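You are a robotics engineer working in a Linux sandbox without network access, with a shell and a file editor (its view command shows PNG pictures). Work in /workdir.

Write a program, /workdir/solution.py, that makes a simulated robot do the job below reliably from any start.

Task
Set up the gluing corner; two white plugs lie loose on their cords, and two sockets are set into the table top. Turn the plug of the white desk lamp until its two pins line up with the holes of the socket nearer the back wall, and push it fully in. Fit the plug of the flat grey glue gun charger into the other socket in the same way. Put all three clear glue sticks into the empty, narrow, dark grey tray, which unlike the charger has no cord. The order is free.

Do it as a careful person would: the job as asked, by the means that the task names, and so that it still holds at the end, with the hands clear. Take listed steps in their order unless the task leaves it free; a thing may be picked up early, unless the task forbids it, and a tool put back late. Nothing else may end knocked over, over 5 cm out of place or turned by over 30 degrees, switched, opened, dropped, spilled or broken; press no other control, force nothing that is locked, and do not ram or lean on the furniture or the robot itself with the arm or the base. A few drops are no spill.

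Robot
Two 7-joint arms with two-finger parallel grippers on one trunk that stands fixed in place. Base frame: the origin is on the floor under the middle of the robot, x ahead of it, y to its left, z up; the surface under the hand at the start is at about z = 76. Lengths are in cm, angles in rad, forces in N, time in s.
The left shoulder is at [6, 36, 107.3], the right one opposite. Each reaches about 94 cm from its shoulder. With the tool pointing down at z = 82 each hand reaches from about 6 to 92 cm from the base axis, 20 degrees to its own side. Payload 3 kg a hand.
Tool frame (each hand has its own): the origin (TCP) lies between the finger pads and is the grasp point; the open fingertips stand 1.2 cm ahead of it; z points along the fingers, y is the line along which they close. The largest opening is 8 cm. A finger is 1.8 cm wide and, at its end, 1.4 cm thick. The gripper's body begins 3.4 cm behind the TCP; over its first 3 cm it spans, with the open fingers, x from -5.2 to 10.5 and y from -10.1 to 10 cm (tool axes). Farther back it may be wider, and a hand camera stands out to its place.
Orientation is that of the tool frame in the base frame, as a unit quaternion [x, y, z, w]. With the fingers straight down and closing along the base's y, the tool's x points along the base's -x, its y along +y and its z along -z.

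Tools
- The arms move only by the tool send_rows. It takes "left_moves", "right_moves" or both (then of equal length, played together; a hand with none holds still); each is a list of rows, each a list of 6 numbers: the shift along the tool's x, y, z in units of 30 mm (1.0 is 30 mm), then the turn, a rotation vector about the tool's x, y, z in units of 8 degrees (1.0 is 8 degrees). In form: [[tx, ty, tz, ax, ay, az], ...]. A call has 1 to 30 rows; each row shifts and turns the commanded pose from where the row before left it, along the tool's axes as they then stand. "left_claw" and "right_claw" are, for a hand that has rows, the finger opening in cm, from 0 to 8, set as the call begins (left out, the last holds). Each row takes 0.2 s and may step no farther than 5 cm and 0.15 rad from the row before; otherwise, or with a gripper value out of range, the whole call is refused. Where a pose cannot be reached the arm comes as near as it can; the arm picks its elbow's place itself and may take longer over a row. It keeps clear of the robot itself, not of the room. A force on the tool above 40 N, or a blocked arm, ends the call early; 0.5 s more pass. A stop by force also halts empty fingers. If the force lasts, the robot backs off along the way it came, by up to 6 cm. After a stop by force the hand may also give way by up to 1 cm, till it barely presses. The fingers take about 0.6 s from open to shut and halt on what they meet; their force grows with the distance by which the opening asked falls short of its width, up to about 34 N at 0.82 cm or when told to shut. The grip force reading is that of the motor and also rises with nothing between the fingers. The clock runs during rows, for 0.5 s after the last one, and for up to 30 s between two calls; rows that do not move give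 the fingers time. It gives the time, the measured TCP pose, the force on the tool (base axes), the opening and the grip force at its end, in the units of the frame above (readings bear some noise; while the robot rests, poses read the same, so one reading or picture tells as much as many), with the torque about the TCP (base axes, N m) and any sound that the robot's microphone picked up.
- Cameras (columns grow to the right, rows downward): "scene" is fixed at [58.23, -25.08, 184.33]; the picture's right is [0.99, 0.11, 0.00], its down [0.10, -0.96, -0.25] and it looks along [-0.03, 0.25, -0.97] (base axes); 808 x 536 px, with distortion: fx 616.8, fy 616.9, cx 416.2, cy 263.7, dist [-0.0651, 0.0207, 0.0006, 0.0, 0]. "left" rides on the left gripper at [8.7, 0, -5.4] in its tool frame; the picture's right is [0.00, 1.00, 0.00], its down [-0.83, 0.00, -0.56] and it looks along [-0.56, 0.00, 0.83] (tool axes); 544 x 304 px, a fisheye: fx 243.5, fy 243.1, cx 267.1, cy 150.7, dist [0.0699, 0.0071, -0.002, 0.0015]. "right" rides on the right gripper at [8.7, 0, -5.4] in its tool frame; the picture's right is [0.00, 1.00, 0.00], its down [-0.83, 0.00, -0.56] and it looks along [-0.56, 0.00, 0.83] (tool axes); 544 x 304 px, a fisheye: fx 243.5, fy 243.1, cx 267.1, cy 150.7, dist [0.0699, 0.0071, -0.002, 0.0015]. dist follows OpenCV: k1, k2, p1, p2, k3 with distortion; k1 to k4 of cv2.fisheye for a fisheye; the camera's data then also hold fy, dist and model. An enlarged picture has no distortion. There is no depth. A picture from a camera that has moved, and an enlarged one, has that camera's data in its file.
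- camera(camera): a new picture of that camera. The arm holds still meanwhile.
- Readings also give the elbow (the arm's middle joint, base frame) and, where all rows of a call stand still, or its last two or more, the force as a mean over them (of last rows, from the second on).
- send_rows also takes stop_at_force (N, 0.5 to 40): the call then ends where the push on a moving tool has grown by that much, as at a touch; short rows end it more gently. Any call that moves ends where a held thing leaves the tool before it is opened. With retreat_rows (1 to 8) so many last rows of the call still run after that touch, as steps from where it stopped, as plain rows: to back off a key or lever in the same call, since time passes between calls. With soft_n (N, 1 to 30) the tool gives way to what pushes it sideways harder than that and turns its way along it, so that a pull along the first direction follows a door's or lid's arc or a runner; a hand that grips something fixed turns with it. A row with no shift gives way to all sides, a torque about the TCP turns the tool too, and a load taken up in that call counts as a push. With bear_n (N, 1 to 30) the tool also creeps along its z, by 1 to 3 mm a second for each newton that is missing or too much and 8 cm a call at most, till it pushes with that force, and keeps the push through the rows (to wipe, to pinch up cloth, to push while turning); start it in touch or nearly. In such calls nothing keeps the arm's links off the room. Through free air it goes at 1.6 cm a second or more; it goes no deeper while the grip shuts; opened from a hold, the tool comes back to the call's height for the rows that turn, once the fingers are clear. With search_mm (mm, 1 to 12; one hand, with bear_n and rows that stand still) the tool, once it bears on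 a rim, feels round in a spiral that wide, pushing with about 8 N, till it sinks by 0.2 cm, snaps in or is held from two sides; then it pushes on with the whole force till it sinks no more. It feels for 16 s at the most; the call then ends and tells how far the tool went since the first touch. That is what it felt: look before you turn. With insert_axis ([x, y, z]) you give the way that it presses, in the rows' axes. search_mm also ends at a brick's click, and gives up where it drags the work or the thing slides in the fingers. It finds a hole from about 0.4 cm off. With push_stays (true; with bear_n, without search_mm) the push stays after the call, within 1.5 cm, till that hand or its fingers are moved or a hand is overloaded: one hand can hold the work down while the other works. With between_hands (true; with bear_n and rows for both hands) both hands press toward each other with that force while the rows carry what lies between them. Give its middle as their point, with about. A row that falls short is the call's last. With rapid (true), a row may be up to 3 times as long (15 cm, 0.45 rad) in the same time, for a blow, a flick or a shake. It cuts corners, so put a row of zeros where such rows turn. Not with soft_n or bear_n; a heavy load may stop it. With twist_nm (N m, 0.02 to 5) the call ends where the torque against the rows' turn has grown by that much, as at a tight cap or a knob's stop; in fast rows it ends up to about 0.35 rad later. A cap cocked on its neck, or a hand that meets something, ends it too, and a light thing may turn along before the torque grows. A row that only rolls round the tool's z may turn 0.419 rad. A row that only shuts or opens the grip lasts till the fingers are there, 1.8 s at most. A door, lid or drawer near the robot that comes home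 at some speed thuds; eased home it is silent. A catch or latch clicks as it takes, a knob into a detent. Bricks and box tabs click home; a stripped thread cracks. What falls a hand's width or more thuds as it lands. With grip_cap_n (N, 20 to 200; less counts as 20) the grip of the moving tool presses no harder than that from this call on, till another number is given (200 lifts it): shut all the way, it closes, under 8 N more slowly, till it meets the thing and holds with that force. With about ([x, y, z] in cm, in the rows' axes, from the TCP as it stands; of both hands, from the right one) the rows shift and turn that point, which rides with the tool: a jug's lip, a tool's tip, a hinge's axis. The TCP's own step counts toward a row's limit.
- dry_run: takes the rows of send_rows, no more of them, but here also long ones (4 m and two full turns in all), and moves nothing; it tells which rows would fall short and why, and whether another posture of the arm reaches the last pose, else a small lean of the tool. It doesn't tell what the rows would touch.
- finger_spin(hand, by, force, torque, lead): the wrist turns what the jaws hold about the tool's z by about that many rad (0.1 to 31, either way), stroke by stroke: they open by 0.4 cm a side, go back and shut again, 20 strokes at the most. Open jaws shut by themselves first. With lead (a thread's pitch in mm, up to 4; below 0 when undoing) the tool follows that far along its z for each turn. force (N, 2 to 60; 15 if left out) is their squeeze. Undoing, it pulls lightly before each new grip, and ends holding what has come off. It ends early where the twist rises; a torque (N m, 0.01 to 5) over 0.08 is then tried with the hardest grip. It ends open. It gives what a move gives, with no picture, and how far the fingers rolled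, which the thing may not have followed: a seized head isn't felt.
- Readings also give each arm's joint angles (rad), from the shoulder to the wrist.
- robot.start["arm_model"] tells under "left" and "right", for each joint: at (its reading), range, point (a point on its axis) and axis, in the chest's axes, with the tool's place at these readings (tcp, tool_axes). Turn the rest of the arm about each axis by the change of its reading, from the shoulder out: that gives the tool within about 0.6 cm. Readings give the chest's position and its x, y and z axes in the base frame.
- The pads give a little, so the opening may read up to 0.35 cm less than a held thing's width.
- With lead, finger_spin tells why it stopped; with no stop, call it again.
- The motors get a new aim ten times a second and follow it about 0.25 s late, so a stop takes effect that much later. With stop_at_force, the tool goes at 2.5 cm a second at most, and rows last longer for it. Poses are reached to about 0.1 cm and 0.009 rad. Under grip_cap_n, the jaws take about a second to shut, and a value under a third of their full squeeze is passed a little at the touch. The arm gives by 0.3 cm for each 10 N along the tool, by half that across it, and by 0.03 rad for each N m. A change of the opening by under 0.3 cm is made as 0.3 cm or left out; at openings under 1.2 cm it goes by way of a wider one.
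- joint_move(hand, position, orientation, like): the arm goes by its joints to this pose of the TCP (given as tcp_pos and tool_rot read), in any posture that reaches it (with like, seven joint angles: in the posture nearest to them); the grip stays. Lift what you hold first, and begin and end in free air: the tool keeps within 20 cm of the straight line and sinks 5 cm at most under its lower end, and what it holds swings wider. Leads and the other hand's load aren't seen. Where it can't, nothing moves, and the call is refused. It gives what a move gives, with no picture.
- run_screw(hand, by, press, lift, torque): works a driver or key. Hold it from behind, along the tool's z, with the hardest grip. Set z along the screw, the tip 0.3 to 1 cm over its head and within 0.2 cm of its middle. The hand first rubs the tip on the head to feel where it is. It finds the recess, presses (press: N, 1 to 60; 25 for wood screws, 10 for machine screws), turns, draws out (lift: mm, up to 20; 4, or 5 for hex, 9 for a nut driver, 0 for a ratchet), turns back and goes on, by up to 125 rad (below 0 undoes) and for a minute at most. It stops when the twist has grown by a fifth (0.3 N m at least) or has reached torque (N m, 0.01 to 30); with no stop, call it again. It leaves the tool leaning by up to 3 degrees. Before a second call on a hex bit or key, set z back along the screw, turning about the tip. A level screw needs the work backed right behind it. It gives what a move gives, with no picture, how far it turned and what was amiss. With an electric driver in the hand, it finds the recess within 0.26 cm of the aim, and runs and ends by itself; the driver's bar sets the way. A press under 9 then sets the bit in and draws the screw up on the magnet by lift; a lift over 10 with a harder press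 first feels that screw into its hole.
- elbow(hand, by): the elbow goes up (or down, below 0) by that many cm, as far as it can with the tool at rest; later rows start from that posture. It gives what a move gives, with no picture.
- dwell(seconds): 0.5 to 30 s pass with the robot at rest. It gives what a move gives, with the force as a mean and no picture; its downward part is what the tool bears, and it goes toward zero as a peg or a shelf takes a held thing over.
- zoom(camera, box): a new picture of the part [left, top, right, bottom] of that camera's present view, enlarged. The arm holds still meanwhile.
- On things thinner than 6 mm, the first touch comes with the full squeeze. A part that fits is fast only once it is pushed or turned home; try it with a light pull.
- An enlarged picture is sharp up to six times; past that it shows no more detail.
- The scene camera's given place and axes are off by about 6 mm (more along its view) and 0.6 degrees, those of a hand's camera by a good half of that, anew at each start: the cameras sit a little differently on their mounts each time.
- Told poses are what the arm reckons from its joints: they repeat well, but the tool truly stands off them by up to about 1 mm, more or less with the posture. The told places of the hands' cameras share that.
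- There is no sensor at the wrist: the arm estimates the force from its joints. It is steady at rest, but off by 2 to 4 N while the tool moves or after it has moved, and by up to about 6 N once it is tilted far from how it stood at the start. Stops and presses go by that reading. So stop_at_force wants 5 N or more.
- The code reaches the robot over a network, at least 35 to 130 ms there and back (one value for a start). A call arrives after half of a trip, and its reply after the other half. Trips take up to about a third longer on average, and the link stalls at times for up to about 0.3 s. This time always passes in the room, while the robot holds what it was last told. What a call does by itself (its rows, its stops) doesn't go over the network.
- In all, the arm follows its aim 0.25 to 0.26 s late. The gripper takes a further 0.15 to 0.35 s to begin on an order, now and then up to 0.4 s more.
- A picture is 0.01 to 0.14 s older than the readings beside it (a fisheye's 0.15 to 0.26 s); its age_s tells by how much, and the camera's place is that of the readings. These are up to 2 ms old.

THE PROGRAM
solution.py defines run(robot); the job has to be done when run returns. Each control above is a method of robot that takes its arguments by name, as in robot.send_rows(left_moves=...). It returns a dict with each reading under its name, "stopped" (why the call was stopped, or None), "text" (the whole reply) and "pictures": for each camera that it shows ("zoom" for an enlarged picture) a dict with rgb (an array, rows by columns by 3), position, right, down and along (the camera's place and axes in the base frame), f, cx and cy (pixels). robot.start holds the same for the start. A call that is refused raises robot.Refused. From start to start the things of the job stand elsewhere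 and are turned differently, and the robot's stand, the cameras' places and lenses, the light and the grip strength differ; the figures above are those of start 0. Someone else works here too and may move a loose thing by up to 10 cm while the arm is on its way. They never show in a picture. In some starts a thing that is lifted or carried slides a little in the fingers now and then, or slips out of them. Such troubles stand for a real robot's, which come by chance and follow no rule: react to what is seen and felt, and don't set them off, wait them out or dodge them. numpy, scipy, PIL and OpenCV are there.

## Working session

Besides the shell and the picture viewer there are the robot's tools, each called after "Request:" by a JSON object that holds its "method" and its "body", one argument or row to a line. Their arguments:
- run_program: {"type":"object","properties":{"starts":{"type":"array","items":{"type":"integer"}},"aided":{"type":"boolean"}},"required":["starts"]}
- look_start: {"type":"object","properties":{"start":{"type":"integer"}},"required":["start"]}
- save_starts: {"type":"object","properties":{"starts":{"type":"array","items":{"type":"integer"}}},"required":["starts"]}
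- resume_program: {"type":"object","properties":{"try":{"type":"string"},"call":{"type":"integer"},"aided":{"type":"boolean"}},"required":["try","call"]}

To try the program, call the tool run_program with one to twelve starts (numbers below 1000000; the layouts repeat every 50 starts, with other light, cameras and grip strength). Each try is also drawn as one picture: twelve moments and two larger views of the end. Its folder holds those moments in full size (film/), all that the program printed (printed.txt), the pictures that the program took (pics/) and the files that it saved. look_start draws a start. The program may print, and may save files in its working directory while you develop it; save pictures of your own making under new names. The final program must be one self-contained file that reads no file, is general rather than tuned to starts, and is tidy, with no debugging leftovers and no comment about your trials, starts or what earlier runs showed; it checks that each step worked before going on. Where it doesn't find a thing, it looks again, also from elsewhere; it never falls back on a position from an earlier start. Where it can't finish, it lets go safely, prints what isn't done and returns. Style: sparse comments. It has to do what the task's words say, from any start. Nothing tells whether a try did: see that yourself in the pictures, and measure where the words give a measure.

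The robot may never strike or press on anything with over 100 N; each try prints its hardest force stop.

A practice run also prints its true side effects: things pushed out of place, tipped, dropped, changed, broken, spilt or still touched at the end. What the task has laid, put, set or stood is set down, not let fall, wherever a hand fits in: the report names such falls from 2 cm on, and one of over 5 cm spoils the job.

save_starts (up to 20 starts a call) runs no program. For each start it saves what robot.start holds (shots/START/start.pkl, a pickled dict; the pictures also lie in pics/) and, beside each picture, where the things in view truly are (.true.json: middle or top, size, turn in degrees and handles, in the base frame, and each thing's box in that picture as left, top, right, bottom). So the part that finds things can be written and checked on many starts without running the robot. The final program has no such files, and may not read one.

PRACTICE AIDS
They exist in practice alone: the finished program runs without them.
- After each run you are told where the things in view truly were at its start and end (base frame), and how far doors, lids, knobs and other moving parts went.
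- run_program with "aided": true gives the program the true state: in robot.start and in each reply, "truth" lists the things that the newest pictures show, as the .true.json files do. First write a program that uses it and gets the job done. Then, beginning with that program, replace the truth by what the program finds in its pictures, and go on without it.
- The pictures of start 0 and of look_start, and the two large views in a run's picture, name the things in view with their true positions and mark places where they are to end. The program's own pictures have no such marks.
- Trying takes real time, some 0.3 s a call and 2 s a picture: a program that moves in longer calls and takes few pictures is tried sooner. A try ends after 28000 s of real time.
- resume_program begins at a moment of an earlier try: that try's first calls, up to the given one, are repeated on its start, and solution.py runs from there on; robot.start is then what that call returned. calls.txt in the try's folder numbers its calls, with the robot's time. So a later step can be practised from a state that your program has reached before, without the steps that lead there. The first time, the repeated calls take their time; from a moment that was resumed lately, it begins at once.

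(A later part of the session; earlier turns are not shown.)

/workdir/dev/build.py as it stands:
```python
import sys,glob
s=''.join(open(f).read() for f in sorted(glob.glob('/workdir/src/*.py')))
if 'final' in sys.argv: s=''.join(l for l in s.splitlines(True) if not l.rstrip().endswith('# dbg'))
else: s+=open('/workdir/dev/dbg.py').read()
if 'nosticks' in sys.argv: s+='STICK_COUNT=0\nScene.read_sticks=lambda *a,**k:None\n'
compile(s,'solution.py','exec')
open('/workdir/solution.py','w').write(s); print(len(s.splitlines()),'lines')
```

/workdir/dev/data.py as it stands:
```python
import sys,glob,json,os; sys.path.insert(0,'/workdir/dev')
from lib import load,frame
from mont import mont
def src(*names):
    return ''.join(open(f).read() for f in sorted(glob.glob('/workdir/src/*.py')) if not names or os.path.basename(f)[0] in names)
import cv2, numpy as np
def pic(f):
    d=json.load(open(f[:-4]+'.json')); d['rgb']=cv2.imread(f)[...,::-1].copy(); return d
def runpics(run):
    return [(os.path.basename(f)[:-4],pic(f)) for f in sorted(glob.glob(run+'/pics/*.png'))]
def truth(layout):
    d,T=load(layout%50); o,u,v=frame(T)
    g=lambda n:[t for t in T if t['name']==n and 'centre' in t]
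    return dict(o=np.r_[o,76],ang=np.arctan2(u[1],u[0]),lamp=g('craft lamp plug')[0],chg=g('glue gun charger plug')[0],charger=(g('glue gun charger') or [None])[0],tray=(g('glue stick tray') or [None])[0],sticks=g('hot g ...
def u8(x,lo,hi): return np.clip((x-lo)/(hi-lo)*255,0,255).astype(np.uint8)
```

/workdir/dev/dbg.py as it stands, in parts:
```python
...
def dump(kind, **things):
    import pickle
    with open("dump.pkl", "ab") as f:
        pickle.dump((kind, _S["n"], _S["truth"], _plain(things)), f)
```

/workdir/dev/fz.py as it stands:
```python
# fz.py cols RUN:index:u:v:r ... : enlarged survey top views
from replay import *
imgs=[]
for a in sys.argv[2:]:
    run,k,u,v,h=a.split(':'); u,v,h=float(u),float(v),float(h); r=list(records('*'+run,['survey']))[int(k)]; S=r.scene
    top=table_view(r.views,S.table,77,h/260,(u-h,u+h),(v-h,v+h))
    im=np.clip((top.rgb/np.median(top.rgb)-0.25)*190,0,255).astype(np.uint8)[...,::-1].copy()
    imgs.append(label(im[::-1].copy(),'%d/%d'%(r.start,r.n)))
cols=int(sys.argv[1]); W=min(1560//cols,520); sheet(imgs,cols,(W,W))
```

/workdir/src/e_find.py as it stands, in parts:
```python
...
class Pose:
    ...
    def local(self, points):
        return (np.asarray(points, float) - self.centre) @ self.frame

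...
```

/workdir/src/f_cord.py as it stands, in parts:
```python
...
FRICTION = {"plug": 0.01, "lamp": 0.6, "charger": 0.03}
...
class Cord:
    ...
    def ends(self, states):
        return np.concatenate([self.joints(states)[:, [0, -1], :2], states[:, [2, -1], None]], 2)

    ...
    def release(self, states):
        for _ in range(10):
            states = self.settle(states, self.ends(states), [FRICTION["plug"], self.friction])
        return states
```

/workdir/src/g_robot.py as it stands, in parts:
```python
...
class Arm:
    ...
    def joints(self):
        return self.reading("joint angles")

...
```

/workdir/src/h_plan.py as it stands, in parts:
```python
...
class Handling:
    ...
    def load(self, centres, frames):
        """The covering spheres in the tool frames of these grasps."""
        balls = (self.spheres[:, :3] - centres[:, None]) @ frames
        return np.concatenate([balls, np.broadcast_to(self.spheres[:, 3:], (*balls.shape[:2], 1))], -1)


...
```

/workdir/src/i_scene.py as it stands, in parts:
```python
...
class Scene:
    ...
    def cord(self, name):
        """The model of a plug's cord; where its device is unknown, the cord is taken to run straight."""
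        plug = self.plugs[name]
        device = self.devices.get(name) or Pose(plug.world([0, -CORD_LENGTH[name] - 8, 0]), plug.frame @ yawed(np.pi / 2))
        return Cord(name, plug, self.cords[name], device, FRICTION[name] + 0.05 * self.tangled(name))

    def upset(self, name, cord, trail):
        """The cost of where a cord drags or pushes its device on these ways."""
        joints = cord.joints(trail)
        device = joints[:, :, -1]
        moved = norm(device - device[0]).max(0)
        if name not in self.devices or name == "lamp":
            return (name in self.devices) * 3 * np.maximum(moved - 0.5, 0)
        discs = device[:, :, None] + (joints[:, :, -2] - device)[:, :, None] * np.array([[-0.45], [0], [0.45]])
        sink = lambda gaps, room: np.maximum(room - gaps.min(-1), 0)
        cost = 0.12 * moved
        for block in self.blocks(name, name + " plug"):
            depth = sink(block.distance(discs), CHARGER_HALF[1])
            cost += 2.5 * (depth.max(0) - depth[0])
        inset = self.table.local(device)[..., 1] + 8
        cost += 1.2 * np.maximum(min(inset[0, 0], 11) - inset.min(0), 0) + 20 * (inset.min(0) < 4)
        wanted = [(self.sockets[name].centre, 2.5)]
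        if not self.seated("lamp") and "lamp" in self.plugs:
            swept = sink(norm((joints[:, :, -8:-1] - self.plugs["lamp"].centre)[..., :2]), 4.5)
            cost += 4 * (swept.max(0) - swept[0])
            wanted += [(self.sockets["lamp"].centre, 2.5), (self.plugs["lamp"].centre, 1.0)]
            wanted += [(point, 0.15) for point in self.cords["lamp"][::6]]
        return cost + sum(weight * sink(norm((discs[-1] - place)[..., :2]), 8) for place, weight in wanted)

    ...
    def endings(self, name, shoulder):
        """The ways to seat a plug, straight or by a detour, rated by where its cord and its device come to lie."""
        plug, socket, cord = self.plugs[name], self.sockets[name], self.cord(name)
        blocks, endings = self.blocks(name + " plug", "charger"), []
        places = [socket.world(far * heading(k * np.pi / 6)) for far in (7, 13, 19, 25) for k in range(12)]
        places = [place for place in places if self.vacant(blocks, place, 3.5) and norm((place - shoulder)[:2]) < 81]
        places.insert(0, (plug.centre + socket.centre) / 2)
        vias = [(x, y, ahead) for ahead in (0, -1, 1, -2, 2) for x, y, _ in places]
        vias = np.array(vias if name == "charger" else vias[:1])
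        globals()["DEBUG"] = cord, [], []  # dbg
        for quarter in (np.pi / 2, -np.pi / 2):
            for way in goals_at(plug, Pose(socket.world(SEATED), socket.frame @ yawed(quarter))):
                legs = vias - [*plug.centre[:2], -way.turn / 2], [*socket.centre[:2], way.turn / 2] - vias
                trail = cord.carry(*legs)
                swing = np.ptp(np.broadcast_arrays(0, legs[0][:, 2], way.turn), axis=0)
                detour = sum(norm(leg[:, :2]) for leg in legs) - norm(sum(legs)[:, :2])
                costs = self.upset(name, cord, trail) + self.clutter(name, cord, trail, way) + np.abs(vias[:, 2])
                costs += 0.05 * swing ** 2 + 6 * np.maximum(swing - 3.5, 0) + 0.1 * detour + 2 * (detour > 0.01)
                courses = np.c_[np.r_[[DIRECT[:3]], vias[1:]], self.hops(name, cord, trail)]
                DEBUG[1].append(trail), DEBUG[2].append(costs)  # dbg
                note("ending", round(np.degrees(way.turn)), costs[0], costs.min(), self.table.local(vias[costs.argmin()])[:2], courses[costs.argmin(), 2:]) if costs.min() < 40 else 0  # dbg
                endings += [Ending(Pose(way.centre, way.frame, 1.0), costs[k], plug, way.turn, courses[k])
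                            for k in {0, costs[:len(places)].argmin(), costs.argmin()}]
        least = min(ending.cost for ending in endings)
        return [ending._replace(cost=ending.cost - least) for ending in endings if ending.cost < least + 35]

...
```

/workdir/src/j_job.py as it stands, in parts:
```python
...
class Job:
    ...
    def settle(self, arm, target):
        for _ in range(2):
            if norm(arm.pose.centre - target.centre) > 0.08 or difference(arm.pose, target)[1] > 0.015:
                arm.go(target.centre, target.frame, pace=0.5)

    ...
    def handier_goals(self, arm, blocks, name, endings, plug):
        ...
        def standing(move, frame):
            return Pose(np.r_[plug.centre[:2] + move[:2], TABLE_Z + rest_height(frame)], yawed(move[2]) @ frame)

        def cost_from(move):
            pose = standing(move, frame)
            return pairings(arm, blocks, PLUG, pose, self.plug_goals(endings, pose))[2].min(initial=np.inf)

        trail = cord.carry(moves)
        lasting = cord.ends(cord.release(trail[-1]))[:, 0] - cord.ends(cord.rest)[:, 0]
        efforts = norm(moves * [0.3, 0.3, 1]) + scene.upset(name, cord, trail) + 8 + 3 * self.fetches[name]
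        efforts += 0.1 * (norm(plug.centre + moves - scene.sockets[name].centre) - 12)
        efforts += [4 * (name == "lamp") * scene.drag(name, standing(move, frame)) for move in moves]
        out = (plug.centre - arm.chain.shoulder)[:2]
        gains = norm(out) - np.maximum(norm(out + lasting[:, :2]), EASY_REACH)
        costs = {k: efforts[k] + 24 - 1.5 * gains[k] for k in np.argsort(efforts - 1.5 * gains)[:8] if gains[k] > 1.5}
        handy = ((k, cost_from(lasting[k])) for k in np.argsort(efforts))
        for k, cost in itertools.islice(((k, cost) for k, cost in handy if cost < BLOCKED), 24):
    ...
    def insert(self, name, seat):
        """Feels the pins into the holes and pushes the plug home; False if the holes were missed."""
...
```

View /workdir/runs/058_start609/film.png

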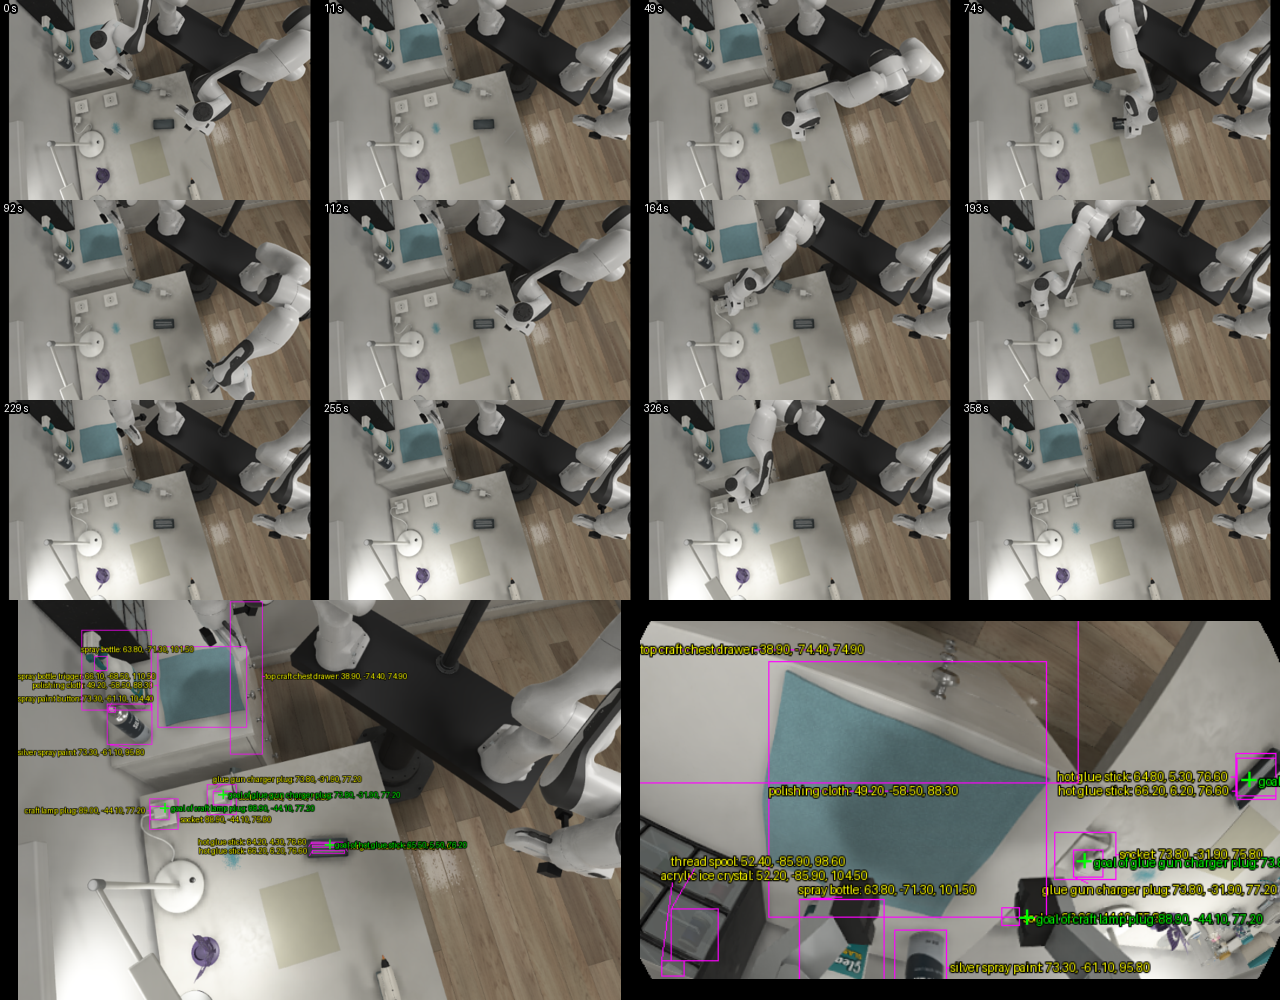

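```bash
cd /workdir && sed -n '/^\[135 /,/^\[153 /p' runs/058_start609/log.txt | cut -c1-170; cat dev/t6.py; cat dev/rp.py; cat src/f_cord.py
```

```text
[135 255s] boxes (1.91 0.70 1.52 1.19) (1.19 1.69 0.79 0.77)
[135 255s] plugs (((-0.00 -0.00) 1.00 100.00 -159.90 22.50 17.50) ((-53.00 5.00) 1.05 -182.60 14.00 21.00 17.00))
[135 255s]       TRUTH craft lamp plug err [-0.05 0.01 -0.05] z 77.20 yaw err 0.39 tilt 0.00 true 0
[135 255s]       TRUTH glue gun charger plug err [-0.08 -0.15 -0.02] z 78.10 yaw err 0.98 tilt 13.32 true 12
[136 255s] sticks (((-50.50 19.50) 0.08) ((-30.50 61.30) -0.20) ((-24.10 0.70) 0.16) ((-26.00 40.30) -0.67) ((-27.50 62.90) -0.69) ((-39.60 -0.60) 0.09) ((-66.00 -4.50) 0
[136 255s] STEP charger
[136 255s] ending -162 80.11 30.18 [-32.00 21.65] [-1.00 0.00]
[136 255s] ending 18 68.92 29.26 [-29.00 16.45] [-2.00 0.00]
[136 255s] plan right 1.03 grasp [0.00 0.00 0.70] 0.00 skew 0.00 goal [-19.50 0.00 1.20] turn 18.47
[136 255s] travel right [50.31 -6.83 86.68] 0.37
[138 284s] plug seen [0.11 0.10 0.05] 0.58 11.03
[138 284s]       TRUTH glue gun charger plug err [0.01 -0.01 0.01] z 78.10 yaw err 0.98 tilt 11.03 true 12
[138 284s] plan right 0.67 grasp [0.00 0.00 0.70] 0.00 skew 0.00 goal [-19.50 0.00 1.20] turn 18.48
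[141 293s] gap 3.54
[142 293s] held [0.03 -0.06 0.78] was [0.07 -0.02 0.71] [-0.26 2.71 0.06] 0.44
[142 293s]       TRUTH glue gun charger plug err [0.04 -0.01 -0.05] z 78.10 yaw err -0.20 tilt 13.73 true 12
[143 296s] gap 3.54
[144 296s] held [-0.06 -0.06 0.79] was [0.03 -0.06 0.78] [0.27 -0.85 -0.30] 0.39
[144 296s]       TRUTH glue gun charger plug err [0.07 0.05 -0.06] z 80.60 yaw err 0.03 tilt 12.78 true 12
[144 296s] carry cost 0.00 0.60 turn 18.35
[144 296s] seat tilt 0.00 via [-29.00 16.45] [-2.00 0.00]
[147 309s] socket seen [-0.08 -0.04 0.00] 0.18 0.70
[147 309s]       TRUTH socket err [-0.04 -0.05 1.10] z 75.80
[147 309s] gap 3.54
[148 309s] held [-0.03 -0.06 0.86] was [-0.06 -0.06 0.79] [-0.05 0.08 0.48] 0.44
[148 309s]       TRUTH glue gun charger plug err [-0.05 0.09 -0.06] z 82.30 yaw err -0.09 tilt 0.56 true 0
[149 311s] gap 3.54
[150 311s] held [-0.02 -0.08 0.80] was [-0.03 -0.06 0.86] [-0.15 -0.22 0.13] 0.46
[150 311s]       TRUTH glue gun charger plug err [-0.06 0.10 -0.08] z 80.70 yaw err 0.30 tilt 0.46 true 1
[153 316s]    stopped: stopped in row 6 (right hand): the force on the tool changed by as much as was asked; the commanded pose now l
# t6.py RUN:k:name ... : best endings drawn
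from rp import *
def pic(run,k,name):
    J,S,r=job(run,int(k)); V=Survey(None,r.views); S.plugs=dict(S.homes); S.read_plugs(V); name={'l':'lamp','c':'charger'}[name]
    top=table_view(V,S.table,77.5,0.07,*(((-20,9),(-7,22)) if name=='lamp' else ((-58,-8),(-14,36))))
    P=lambda pts:np.rint(top.pixels(pts)).astype(np.int32)
    En=S.endings(name,J.rig.arms[0].chain.shoulder); C,tr,c=Scene.endings.__globals__['DEBUG']; tr=np.stack(tr,1); c=np.array(c)
    im=np.clip((top.rgb/np.median(top.rgb)-0.3)*200,0,255).astype(np.uint8)[...,::-1].copy(); s='%s w%d '%(run[-3:],np.degrees(C.wound))
    cv2.polylines(im,[P(C.joints(tr[0,0,0]))],False,(0,200,255),1)
    for w,col in zip(np.argsort(c.min(1)),((0,0,255),(255,0,0),None)):
        k=c[w].argmin(); j=C.joints(tr[:,w,k]); s+='%d:%.0f '%(np.degrees(tr[-1,w,k,2]-tr[0,w,k,2]),c[w,k])
        if col: cv2.polylines(im,[P(j[-1])],False,col,2); cv2.polylines(im,[P(j[:,0])],False,(255,0,255),1)
    return label(im[::-1].copy(),s,im.shape[0]/650)
if __name__=='__main__':
    sheet([pic(*a.split(':')) for a in sys.argv[1:]],min(4,len(sys.argv)-1),(390,390))
# helpers to re-plan from a recorded survey
from t_end import *
def job(run,k):
    r=list(records('*'+run,['survey']))[k]; J=Job(FR(truth(r.start)['start'])); J.scene=r.scene
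    return J,r.scene,r
def say(pl,S):
    return 'NONE' if not pl else '%.1f p%d o%.1f t%d e%.0f%s'%(pl.cost,np.degrees(np.arcsin(pl.grasp.frame[2,0])),norm(pl.grasp.centre[:2]),np.degrees(pl.goal.turn),pl.goal.ending.cost if pl.goal.ending else -1,(' PIVOT' if pl.goal.facing.any() else '')+(' VIA' if not np.isnan(pl.goal.via[0]) else '')+(' FETCH %s'%S.table.local(pl.goal.centre)[:2].round() if not pl.goal.ending else '')+(' skew %d'%np.degrees(pl.skew) if pl.skew else ''))
# ---------------------------------------------------------------- cords

CORD_LENGTH = {"lamp": 21.5, "charger": 19.5}
CORD_STEP, CORD_Z = 0.5, TABLE_Z + 1
CORD_TURNS = 32
OUTLET = {"lamp": np.array([0.5, 8.0, 0.6]), "charger": np.array([5.9, 0, -0.4])}
FRICTION = {"plug": 0.01, "lamp": 0.6, "charger": 0.03}
FOLD = np.array([[0, -5, 0], [0, -1, 0]])


def cord_maps(top):
    """For each direction, how much each place looks like a white cord running that way."""
    reach = int(0.9 / top.step)
    y, x = np.mgrid[-reach:reach + 1, -reach:reach + 1] * top.step
    maps = []
    for angle in np.arange(CORD_TURNS // 2) * 2 * np.pi / CORD_TURNS:
        along, across = x * np.cos(angle) + y * np.sin(angle), y * np.cos(angle) - x * np.sin(angle)
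        bands = [np.exp(-0.5 * ((across - at) / width) ** 2 - 0.5 * (along / 0.25) ** 2)
                 for at, width in ((0, 0.12), (-0.42, 0.08), (0.42, 0.08))]
        middle, left, right = (cv2.filter2D(top.grey, -1, band / band.sum()) for band in bands)
        maps.append(np.minimum(middle - left, middle - right))
    white = np.clip((0.13 + np.median(top.blue) - top.blurred(0.15, top.blue)) / 0.06, 0, 1)
    maps = np.maximum(maps, 0)
    return white * np.tanh(maps / 0.08) * (maps / (maps.max(0) + 0.005)) ** 2


def trace_cord(top, maps, covered, starts, ways, length):
    """The likeliest paths of a cord from one of these points on, step by step; covered places count as neutral."""
    px, turn = top.pixels(np.atleast_2d(starts)), bearing(np.atleast_2d(ways)) - top.angle
    gain, steps = np.zeros(len(px)), []
    bends = np.array([-0.9, -0.6, -0.4, -0.2, 0, 0.2, 0.4, 0.6, 0.9, np.pi])
    cost = np.minimum(1.2 * bends ** 2 + 0.2 * np.abs(bends), 3.0)
    size = np.array(top.grey.shape[::-1])
    for _ in range(int(length / CORD_STEP)):
        parent = np.repeat(np.arange(len(px)), len(bends))
        turn = (turn[:, None] + bends).ravel()
        px = px[parent] + heading(turn)[:, :2] * CORD_STEP / top.step
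        column, row = np.clip(np.rint(px).astype(int), 0, size - 1).T
        k = np.rint(turn / (2 * np.pi) * CORD_TURNS).astype(int) % CORD_TURNS
        look = maps[k % len(maps), row, column]
        look = np.where(covered[row, column], np.maximum(look, 0.35), look)
        gain = (gain[:, None] - cost).ravel() + 2 * (np.minimum(look, 0.6) - 0.6)
        order = np.argsort(-gain)
        cell = (np.rint(px[order] * top.step / 0.25) @ [1, 1000] * CORD_TURNS + k[order]).astype(int)
        keep = order[np.sort(np.unique(cell, return_index=True)[1])[:6000]]
        px, turn, gain = px[keep], turn[keep], gain[keep]
        steps.append((top.world(px), turn + top.angle, gain, parent[keep]))
    return steps


def cord_to(steps, end, least, most):
    """The traced path of about this length that best ends at a point, if that is known, with its score."""
    options = []
    for n, (points, _, gain, _) in enumerate(steps):
        length = (n + 1) * CORD_STEP
        value = gain - 0.6 * max(least - length, 0) - 3 * max(length - most, 0)
        if end is not None:
            value -= 4 * np.maximum(norm((points - end)[:, :2]) - 0.8, 0)
        options.append((value.max(), n, value.argmax()))
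    score, n, k = max(options)
    path = []
    for points, _, _, parent in steps[n::-1]:
        path.append(points[k])
        k = parent[k]
    return score, np.array(path[::-1])


class Cord:
    """A plug, its cord and its device as a level chain whose joints spring back to their present bends.

    A state is the plug's place and the bearings of the links. Length that is not seen lies folded under the plug."""

    LINKS, HELD = 11, 30.0

    def __init__(self, name, plug, path, device, friction):
        points = np.concatenate([[plug.world(SLEEVE_END)], path[:-1], [device.world(OUTLET[name])]])[:, :2]
        if len(path) and len(path) * CORD_STEP < CORD_LENGTH[name] - 5:
            points = np.insert(points, 1, plug.centre[:2] + (FOLD @ yawed(plug.yaw).T)[:, :2], 0)
        free = points[np.flatnonzero(norm(points - plug.centre[:2]) < 2.6).max(initial=0):] - plug.centre[:2]
        self.wound = np.unwrap(np.r_[0, bearing(free) - bearing(-plug.frame[:, 1])])[-1]
        along = np.r_[0, np.cumsum(norm(np.diff(points, axis=0)))]
        points = np.stack([np.interp(np.linspace(0, along[-1], self.LINKS + 1), along, x) for x in points.T], 1)
        links = np.diff(np.concatenate([[plug.centre[:2]], points, [device.centre[:2]]]), axis=0)
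        self.lengths, self.rest = norm(links), np.r_[plug.centre[:2], np.unwrap(bearing(links))][None]
        self.friction = friction
        ends = self.ends(self.rest)
        for growth in [max((CORD_LENGTH[name] - 1.5) / along[-1], 1) ** 0.125] * 8:
            self.lengths[1:-1] *= growth
            self.rest = self.settle(self.rest, ends, [self.HELD] * 2)

    def joints(self, states):
        first = np.insert(states[..., None, :2], 2, TABLE_Z + 0.5, -1)
        return np.cumsum(np.concatenate([first, self.lengths[:, None] * heading(states[..., 2:])], -2), -2)

    def ends(self, states):
        return np.concatenate([self.joints(states)[:, [0, -1], :2], states[:, [2, -1], None]], 2)

    def winding(self, trail):
        """How far the cord runs round its plug in the end, counted from the sleeve."""
        joints = self.joints(trail)
        angles = np.unwrap(bearing(joints[:, :, -2] - joints[:, :, 0]), axis=0) - trail[:, :, 2]
        return self.wound + angles[-1] - angles[0]

    def strain(self, states):
        return norm(np.diff((states - self.rest)[:, 2:])) ** 2

    def settle(self, states, ends, frictions):
        """Lets the chain spring back as far as friction at its ends allows."""
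        size, scale = states.shape[1], np.array([[1, 1, 1.5], [1, 1, 3.5]])
        bend = np.diff(np.eye(size)[2:], axis=0)
        spring, damping = bend.T @ bend, np.diag(0.3 * (np.arange(size) > 1))
        J = np.zeros((len(states), 2, 3, size))
        J[:, :, [0, 1], [0, 1]] = J[:, 0, 2, 2] = J[:, 1, 2, -1] = 1
        for _ in range(6):
            error = (ends - self.ends(states)) * scale
            weight = np.sqrt(np.minimum(frictions / (norm(error) + 0.05), 10))[..., None]
            J[:, 1, :2, 2:] = inv(self.lengths[:, None] * heading(states[:, 2:] + np.pi / 2)[..., :2])
            A = (J * (scale * weight)[..., None]).reshape(-1, 6, size)
            pull = turned(inv(A), (error * weight).reshape(-1, 6)) - (states - self.rest) @ spring
            states = states + np.linalg.solve(inv(A) @ A + spring + damping, pull[..., None])[..., 0]
        return states

    def carry(self, *legs):
        """The states that the chain goes through while the plug is shifted and turned, leg by leg."""
        trail = [np.repeat(self.rest, len(legs[0]), 0)]
        plug = self.ends(trail[0])[:, 0]
        for move in np.repeat(legs, 20, 0) / 20:
            plug = plug + move
            ends = np.stack([plug, self.ends(trail[-1])[:, 1]], 1)
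            trail.append(self.settle(trail[-1], ends, [self.HELD, self.friction]))
        return np.array(trail)

    def release(self, states):
        for _ in range(10):
            states = self.settle(states, self.ends(states), [FRICTION["plug"], self.friction])
        return states
```

```bash
cd /workdir/dev && python3 t6.py 058_start609:3:c 058_start609:2:c; cp a.png b.png; python3 fz.py 2 058_start609:3:-38:2:24 058_start609:4:-38:2:24; python3 - <<'E'
import cv2,numpy as np
a=cv2.imread('/workdir/dev/a.png'); b=cv2.imread('/workdir/dev/b.png'); b=cv2.resize(b,(1300,650)); a=cv2.resize(a,(1300,650)); cv2.imwrite('/workdir/dev/a.png',np.vstack([a,b]))
E
grep -h "ending" ../runs/055_start609/log.txt | head
```

```text
[65 109s] ending -73 4.89 4.89 [1.15 4.31] [0.00 0.00]
[65 109s] ending 107 12.35 12.35 [1.15 4.31] [0.00 0.00]
[99 185s] ending -163 79.27 28.83 [-32.00 21.65] [0.00 0.00]
[99 185s] ending 17 67.81 9.39 [-32.00 21.65] [-2.00 0.00]
[136 265s] ending -10 3.07 3.07 [-0.64 3.90] [0.00 0.00]
[136 265s] ending 170 5.37 5.37 [-0.64 3.90] [0.00 0.00]
[136 265s] ending -190 30.32 30.32 [-0.64 3.90] [0.00 0.00]
[157 323s] ending -21 3.94 3.94 [-0.38 3.82] [0.00 0.00]
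[157 323s] ending 159 6.15 6.15 [-0.38 3.82] [0.00 0.00]
[157 323s] ending -201 31.86 31.86 [-0.38 3.82] [0.00 0.00]
```

View /workdir/dev/a.png

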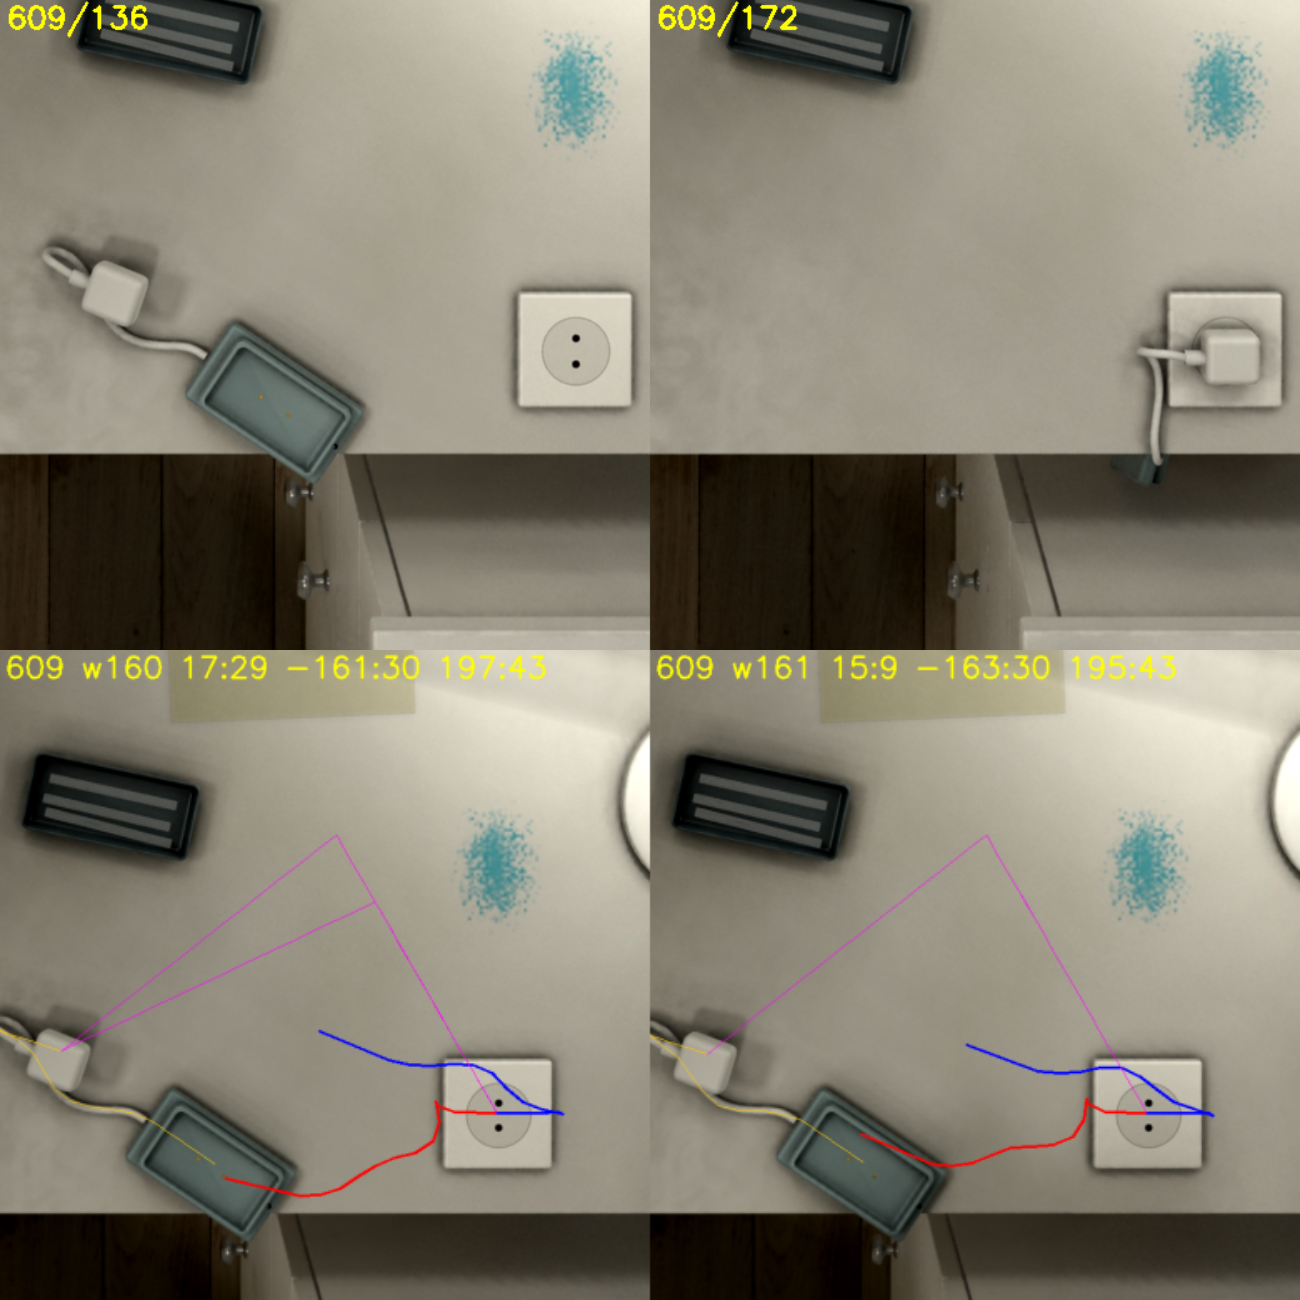

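```bash
cd /workdir/dev && cat t_end.py; cat > t_edge.py <<'E'
from replay import *
for run in sorted(glob.glob('/workdir/runs/05[2-8]*')):
    out=[]
    try:
      with open(run+'/dump.pkl','rb') as f:
        while True:
            try: kind,n,tr,things=pickle.load(f)
            except EOFError: break
            if kind=='survey':
                sc=things[1]['scene'][1]; T=Pose(*sc['table'][1]); d=sc['devices'][1]
                if 'charger' in d: out.append(T.local(d['charger'][1][0])[:2])
    except FileNotFoundError: continue
    if out and min(o[1] for o in out)<4: print(run[-3:],out[0],out[-1])
E
python3 t_edge.py
```

```text
from replay import *
class FR:
    def __init__(s,d): s.start=d
def setup(i):
    T=truth(i); J=Job(FR(T['start'])); table=Pose(T['o']+[0,0,.9],yawed(T['ang'])); S=J.scene=Scene(table)
    V=Survey(None,[View(T['start']['pictures']['scene'])])
    P=[Pose(np.r_[T[k]['centre'][:2],79.05],yawed(np.radians(T[k]['yaw'])),0.9) for k in ('lamp','chg')]
    S.plugs=dict(zip(PLUGS,P)); S.plugs_in=lambda v:P
    S.read_lamp(V)
    if 'lamp' not in S.devices and i!=48: S.devices['lamp']=Pose(table.world([-3,25,-.9]),table.frame@yawed(np.pi))
    if T['charger']:
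        c=Pose(T['charger']['centre'],yawed(np.radians(T['charger']['yaw']))); S.devices['charger']=c
    else: S.read_boxes(V)
    if T['tray']: S.tray=Pose(T['tray']['centre'],yawed(np.radians(T['tray']['yaw'])))
    S.read_plugs(V)
    for n,p in zip(PLUGS,P):
        if S.plugs.get(n) is not p: S.plugs[n]=p; S.cords[n]=np.zeros((0,3))
    return J,S,V
def one(i):
    J,S,V=setup(i); top=table_view(V,S.table,77.5,0.15,(-60,10),(-18,32))
    im=np.clip((top.rgb/np.median(top.rgb)-0.3)*220,0,255).astype(np.uint8)[...,::-1].copy()
    P=lambda pts:np.rint(top.pixels(pts)).astype(np.int32); out=[]
    for n,col in zip(PLUGS,((0,0,255),(255,0,0))):
        t=time.time(); En=S.endings(n,J.rig.arms[0].chain.shoulder); C,tr,c=Scene.endings.__globals__['DEBUG']; tr=np.stack(tr,1); c=np.array(c); w,k=np.unravel_index(c.argmin(),c.shape)
        j=C.joints(tr[:,w,k]); cv2.polylines(im,[P(j[-1])],False,col,2); cv2.polylines(im,[P(j[0])],False,(0,200,255),1)
        if n=='charger':
            cv2.polylines(im,[P(j[:,-1])],False,(0,160,0),2); f=Pose(j[-1,-1],yawed(tr[-1,w,k,-1]))
            cv2.polylines(im,[P(f.world(CHARGER_HALF*[[1,1,0],[1,-1,0],[-1,-1,0],[-1,1,0]]))],True,col,1)
        if k: cv2.polylines(im,[P(j[:,0])],False,(255,0,255),1)
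        out.append('%s %.1f: '%(n[0],c.min())+' '.join('%d%s=%.0f'%(np.degrees(e.turn),'' if np.isnan(e.via[0]) else 'v%d'%e.via[2],e.cost) for e in sorted(En,key=lambda e:e.cost)[:4]))
    return label(im[::-1].copy(),i,1.1),'%d '%i+' | '.join(out)+' %.1fs'%(time.time()-t)
if __name__=='__main__':
    from multiprocessing import Pool
    with Pool(2) as p: R=p.map(one,eval(sys.argv[1]))
    print('\n'.join(r[1] for r in R)); cols=int(sys.argv[2]); W=1560//cols; sheet([r[0] for r in R],cols,(W,W*50//70))
611 [-10.58  -2.86] [-9.28 11.64]
614 [-32.58  17.8 ] [-30.26   2.35]
625 [-33.02  17.98] [-27.12   0.67]
628 [-50.15  -0.86] [-30.14   4.48]
635 [-32.23   0.46] [-28.17  -3.67]
636 [-32.65  17.76] [-34.09   0.22]
609 [-41.67  -3.75] [-39.6   -6.63]
641 [-37.12   0.77] [-25.12  15.69]
609 [-41.7   -3.72] [-41.43  -3.92]
649 [-32.55  17.73] [-33.19   3.65]
```

```bash
cd /workdir && python3 - <<'E'
import sys; sys.path.insert(0,'dev'); from ed import *
sub(I,"""        cost += 1.2 * np.maximum(min(inset[0, 0], 11) - inset.min(0), 0) + 20 * (inset.min(0) < 4)
""","""        for room, weight in ((11, 1.2), (6, 6.0)):
            cost += weight * np.maximum(min(inset[0, 0], room) - inset.min(0), 0)
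        cost += 3.5 * np.maximum(9 - inset[-1], 0)
""")
sub(I,"for far in (7, 13, 19, 25) for k","for far in (7, 13, 19, 25, 32) for k")
E
python3 dev/build.py; cd dev;  OMP_NUM_THREADS=1 python3 t_end.py "[9,35,28,11,41,36,25,14,49]" 3
```

```text
2712 lines
9 l 5.8: -72=0 107=1 | c 17.2: 17v-2=0 197v2=8 -162v0=13 197v0=23 0.3s
35 l 0.5: -78=0 -258=23 | c 30.2: 325v0=0 145v2=1 145v0=4 -214v-1=4 0.4s
28 l 1.2: 72=0 252=9 | c 4.0: -163v-1=0 -163=1 16v-1=2 16v0=7 0.3s
11 l 10.2: -64=0 115=3 -244=25 | c 8.5: 165v2=0 165v0=3 -194v-2=31 -14v2=31 0.3s
41 l 0.3: -3=0 -183=9 | c 5.6: 87v2=0 -272v0=11 87=25 -92v2=26 0.4s
36 l 3.3: 5=0 -174=4 | c 1.6: 27=0 -152=15 207v2=28 0.3s
25 l 31.5: 34=0 -145=11 214=17 -325=26 | c 3.3: 11v-1=0 11=0 191v2=8 -168v-1=9 0.4s
14 l 1.8: 115=0 295=18 | c 1.9: 111=0 -248v0=13 -68v-1=24 -68v0=27 0.3s
49 l 19.3: 176=0 356=10 -3=22 | c 2.0: -81=0 98=1 278v1=25 0.3s
```

View /workdir/dev/a.png

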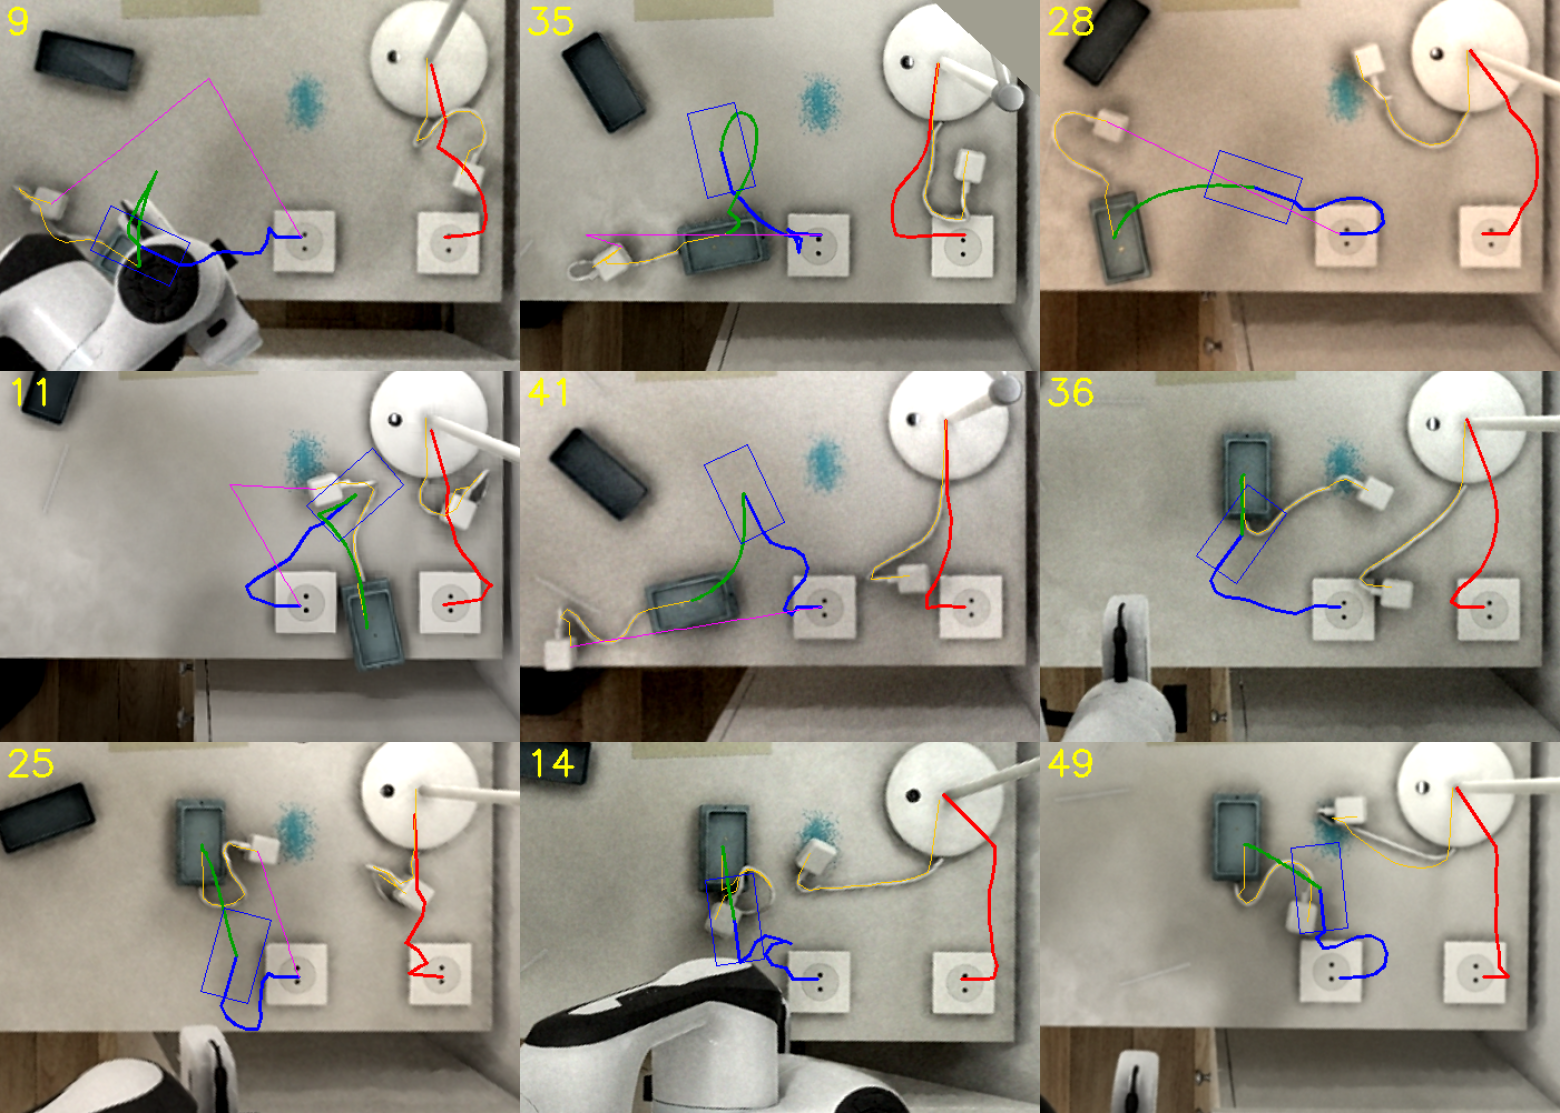

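```bash
cd /workdir && python3 - <<'E'
import sys; sys.path.insert(0,'dev'); from ed import *
sub(I,"""        cost += 3.5 * np.maximum(9 - inset[-1], 0)
""","""        crept = cord.joints(cord.relax(trail[-1], cord.HELD, 0.3 * cord.friction))[:, -1]
        cost += 2.5 * np.clip(-self.table.local(crept)[:, 1], 0, 12)
""")
sub(F,"""    def release(self, states):
        for _ in range(10):
            states = self.settle(states, self.ends(states), [FRICTION["plug"], self.friction])
""","""    def relax(self, states, *frictions):
        for _ in range(10):
            states = self.settle(states, self.ends(states), frictions)
""")
sub(J,"cord.release(trail[-1])","cord.relax(trail[-1], FRICTION[\"plug\"], cord.friction)")
E
python3 dev/build.py; cd dev; grep -h "ending\|STEP\|seat tilt" ../runs/054_start635/log.txt; python3 t6.py 058_start609:3:c 058_start609:2:c 054_start635:1:c 055_start641:1:c 054_start628:1:c 052_start611:1:c 053_start625:1:c 054_start636:1:c
```

```text
2713 lines
[17 10s] STEP sticks
[64 106s] STEP lamp
[64 106s] ending 101 33.08 33.08 [0.24 5.71] [0.00 0.00]
[64 106s] ending -259 25.92 25.92 [0.24 5.71] [0.00 0.00]
[64 106s] ending -79 0.80 0.80 [0.24 5.71] [0.00 0.00]
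[72 140s] seat tilt 0.00 via [nan nan] [0.00 0.00]
[112 190s] STEP charger
[112 190s] ending 146 31.18 18.77 [-26.00 11.26] [0.00 0.00]
[112 190s] ending -34 56.91 32.20 [-33.14 -0.82] [2.00 0.00]
[112 190s] ending 326 32.60 30.60 [-33.14 -0.82] [2.00 0.00]
[120 225s] seat tilt 0.00 via [-26.00 11.26] [0.00 0.00]
```

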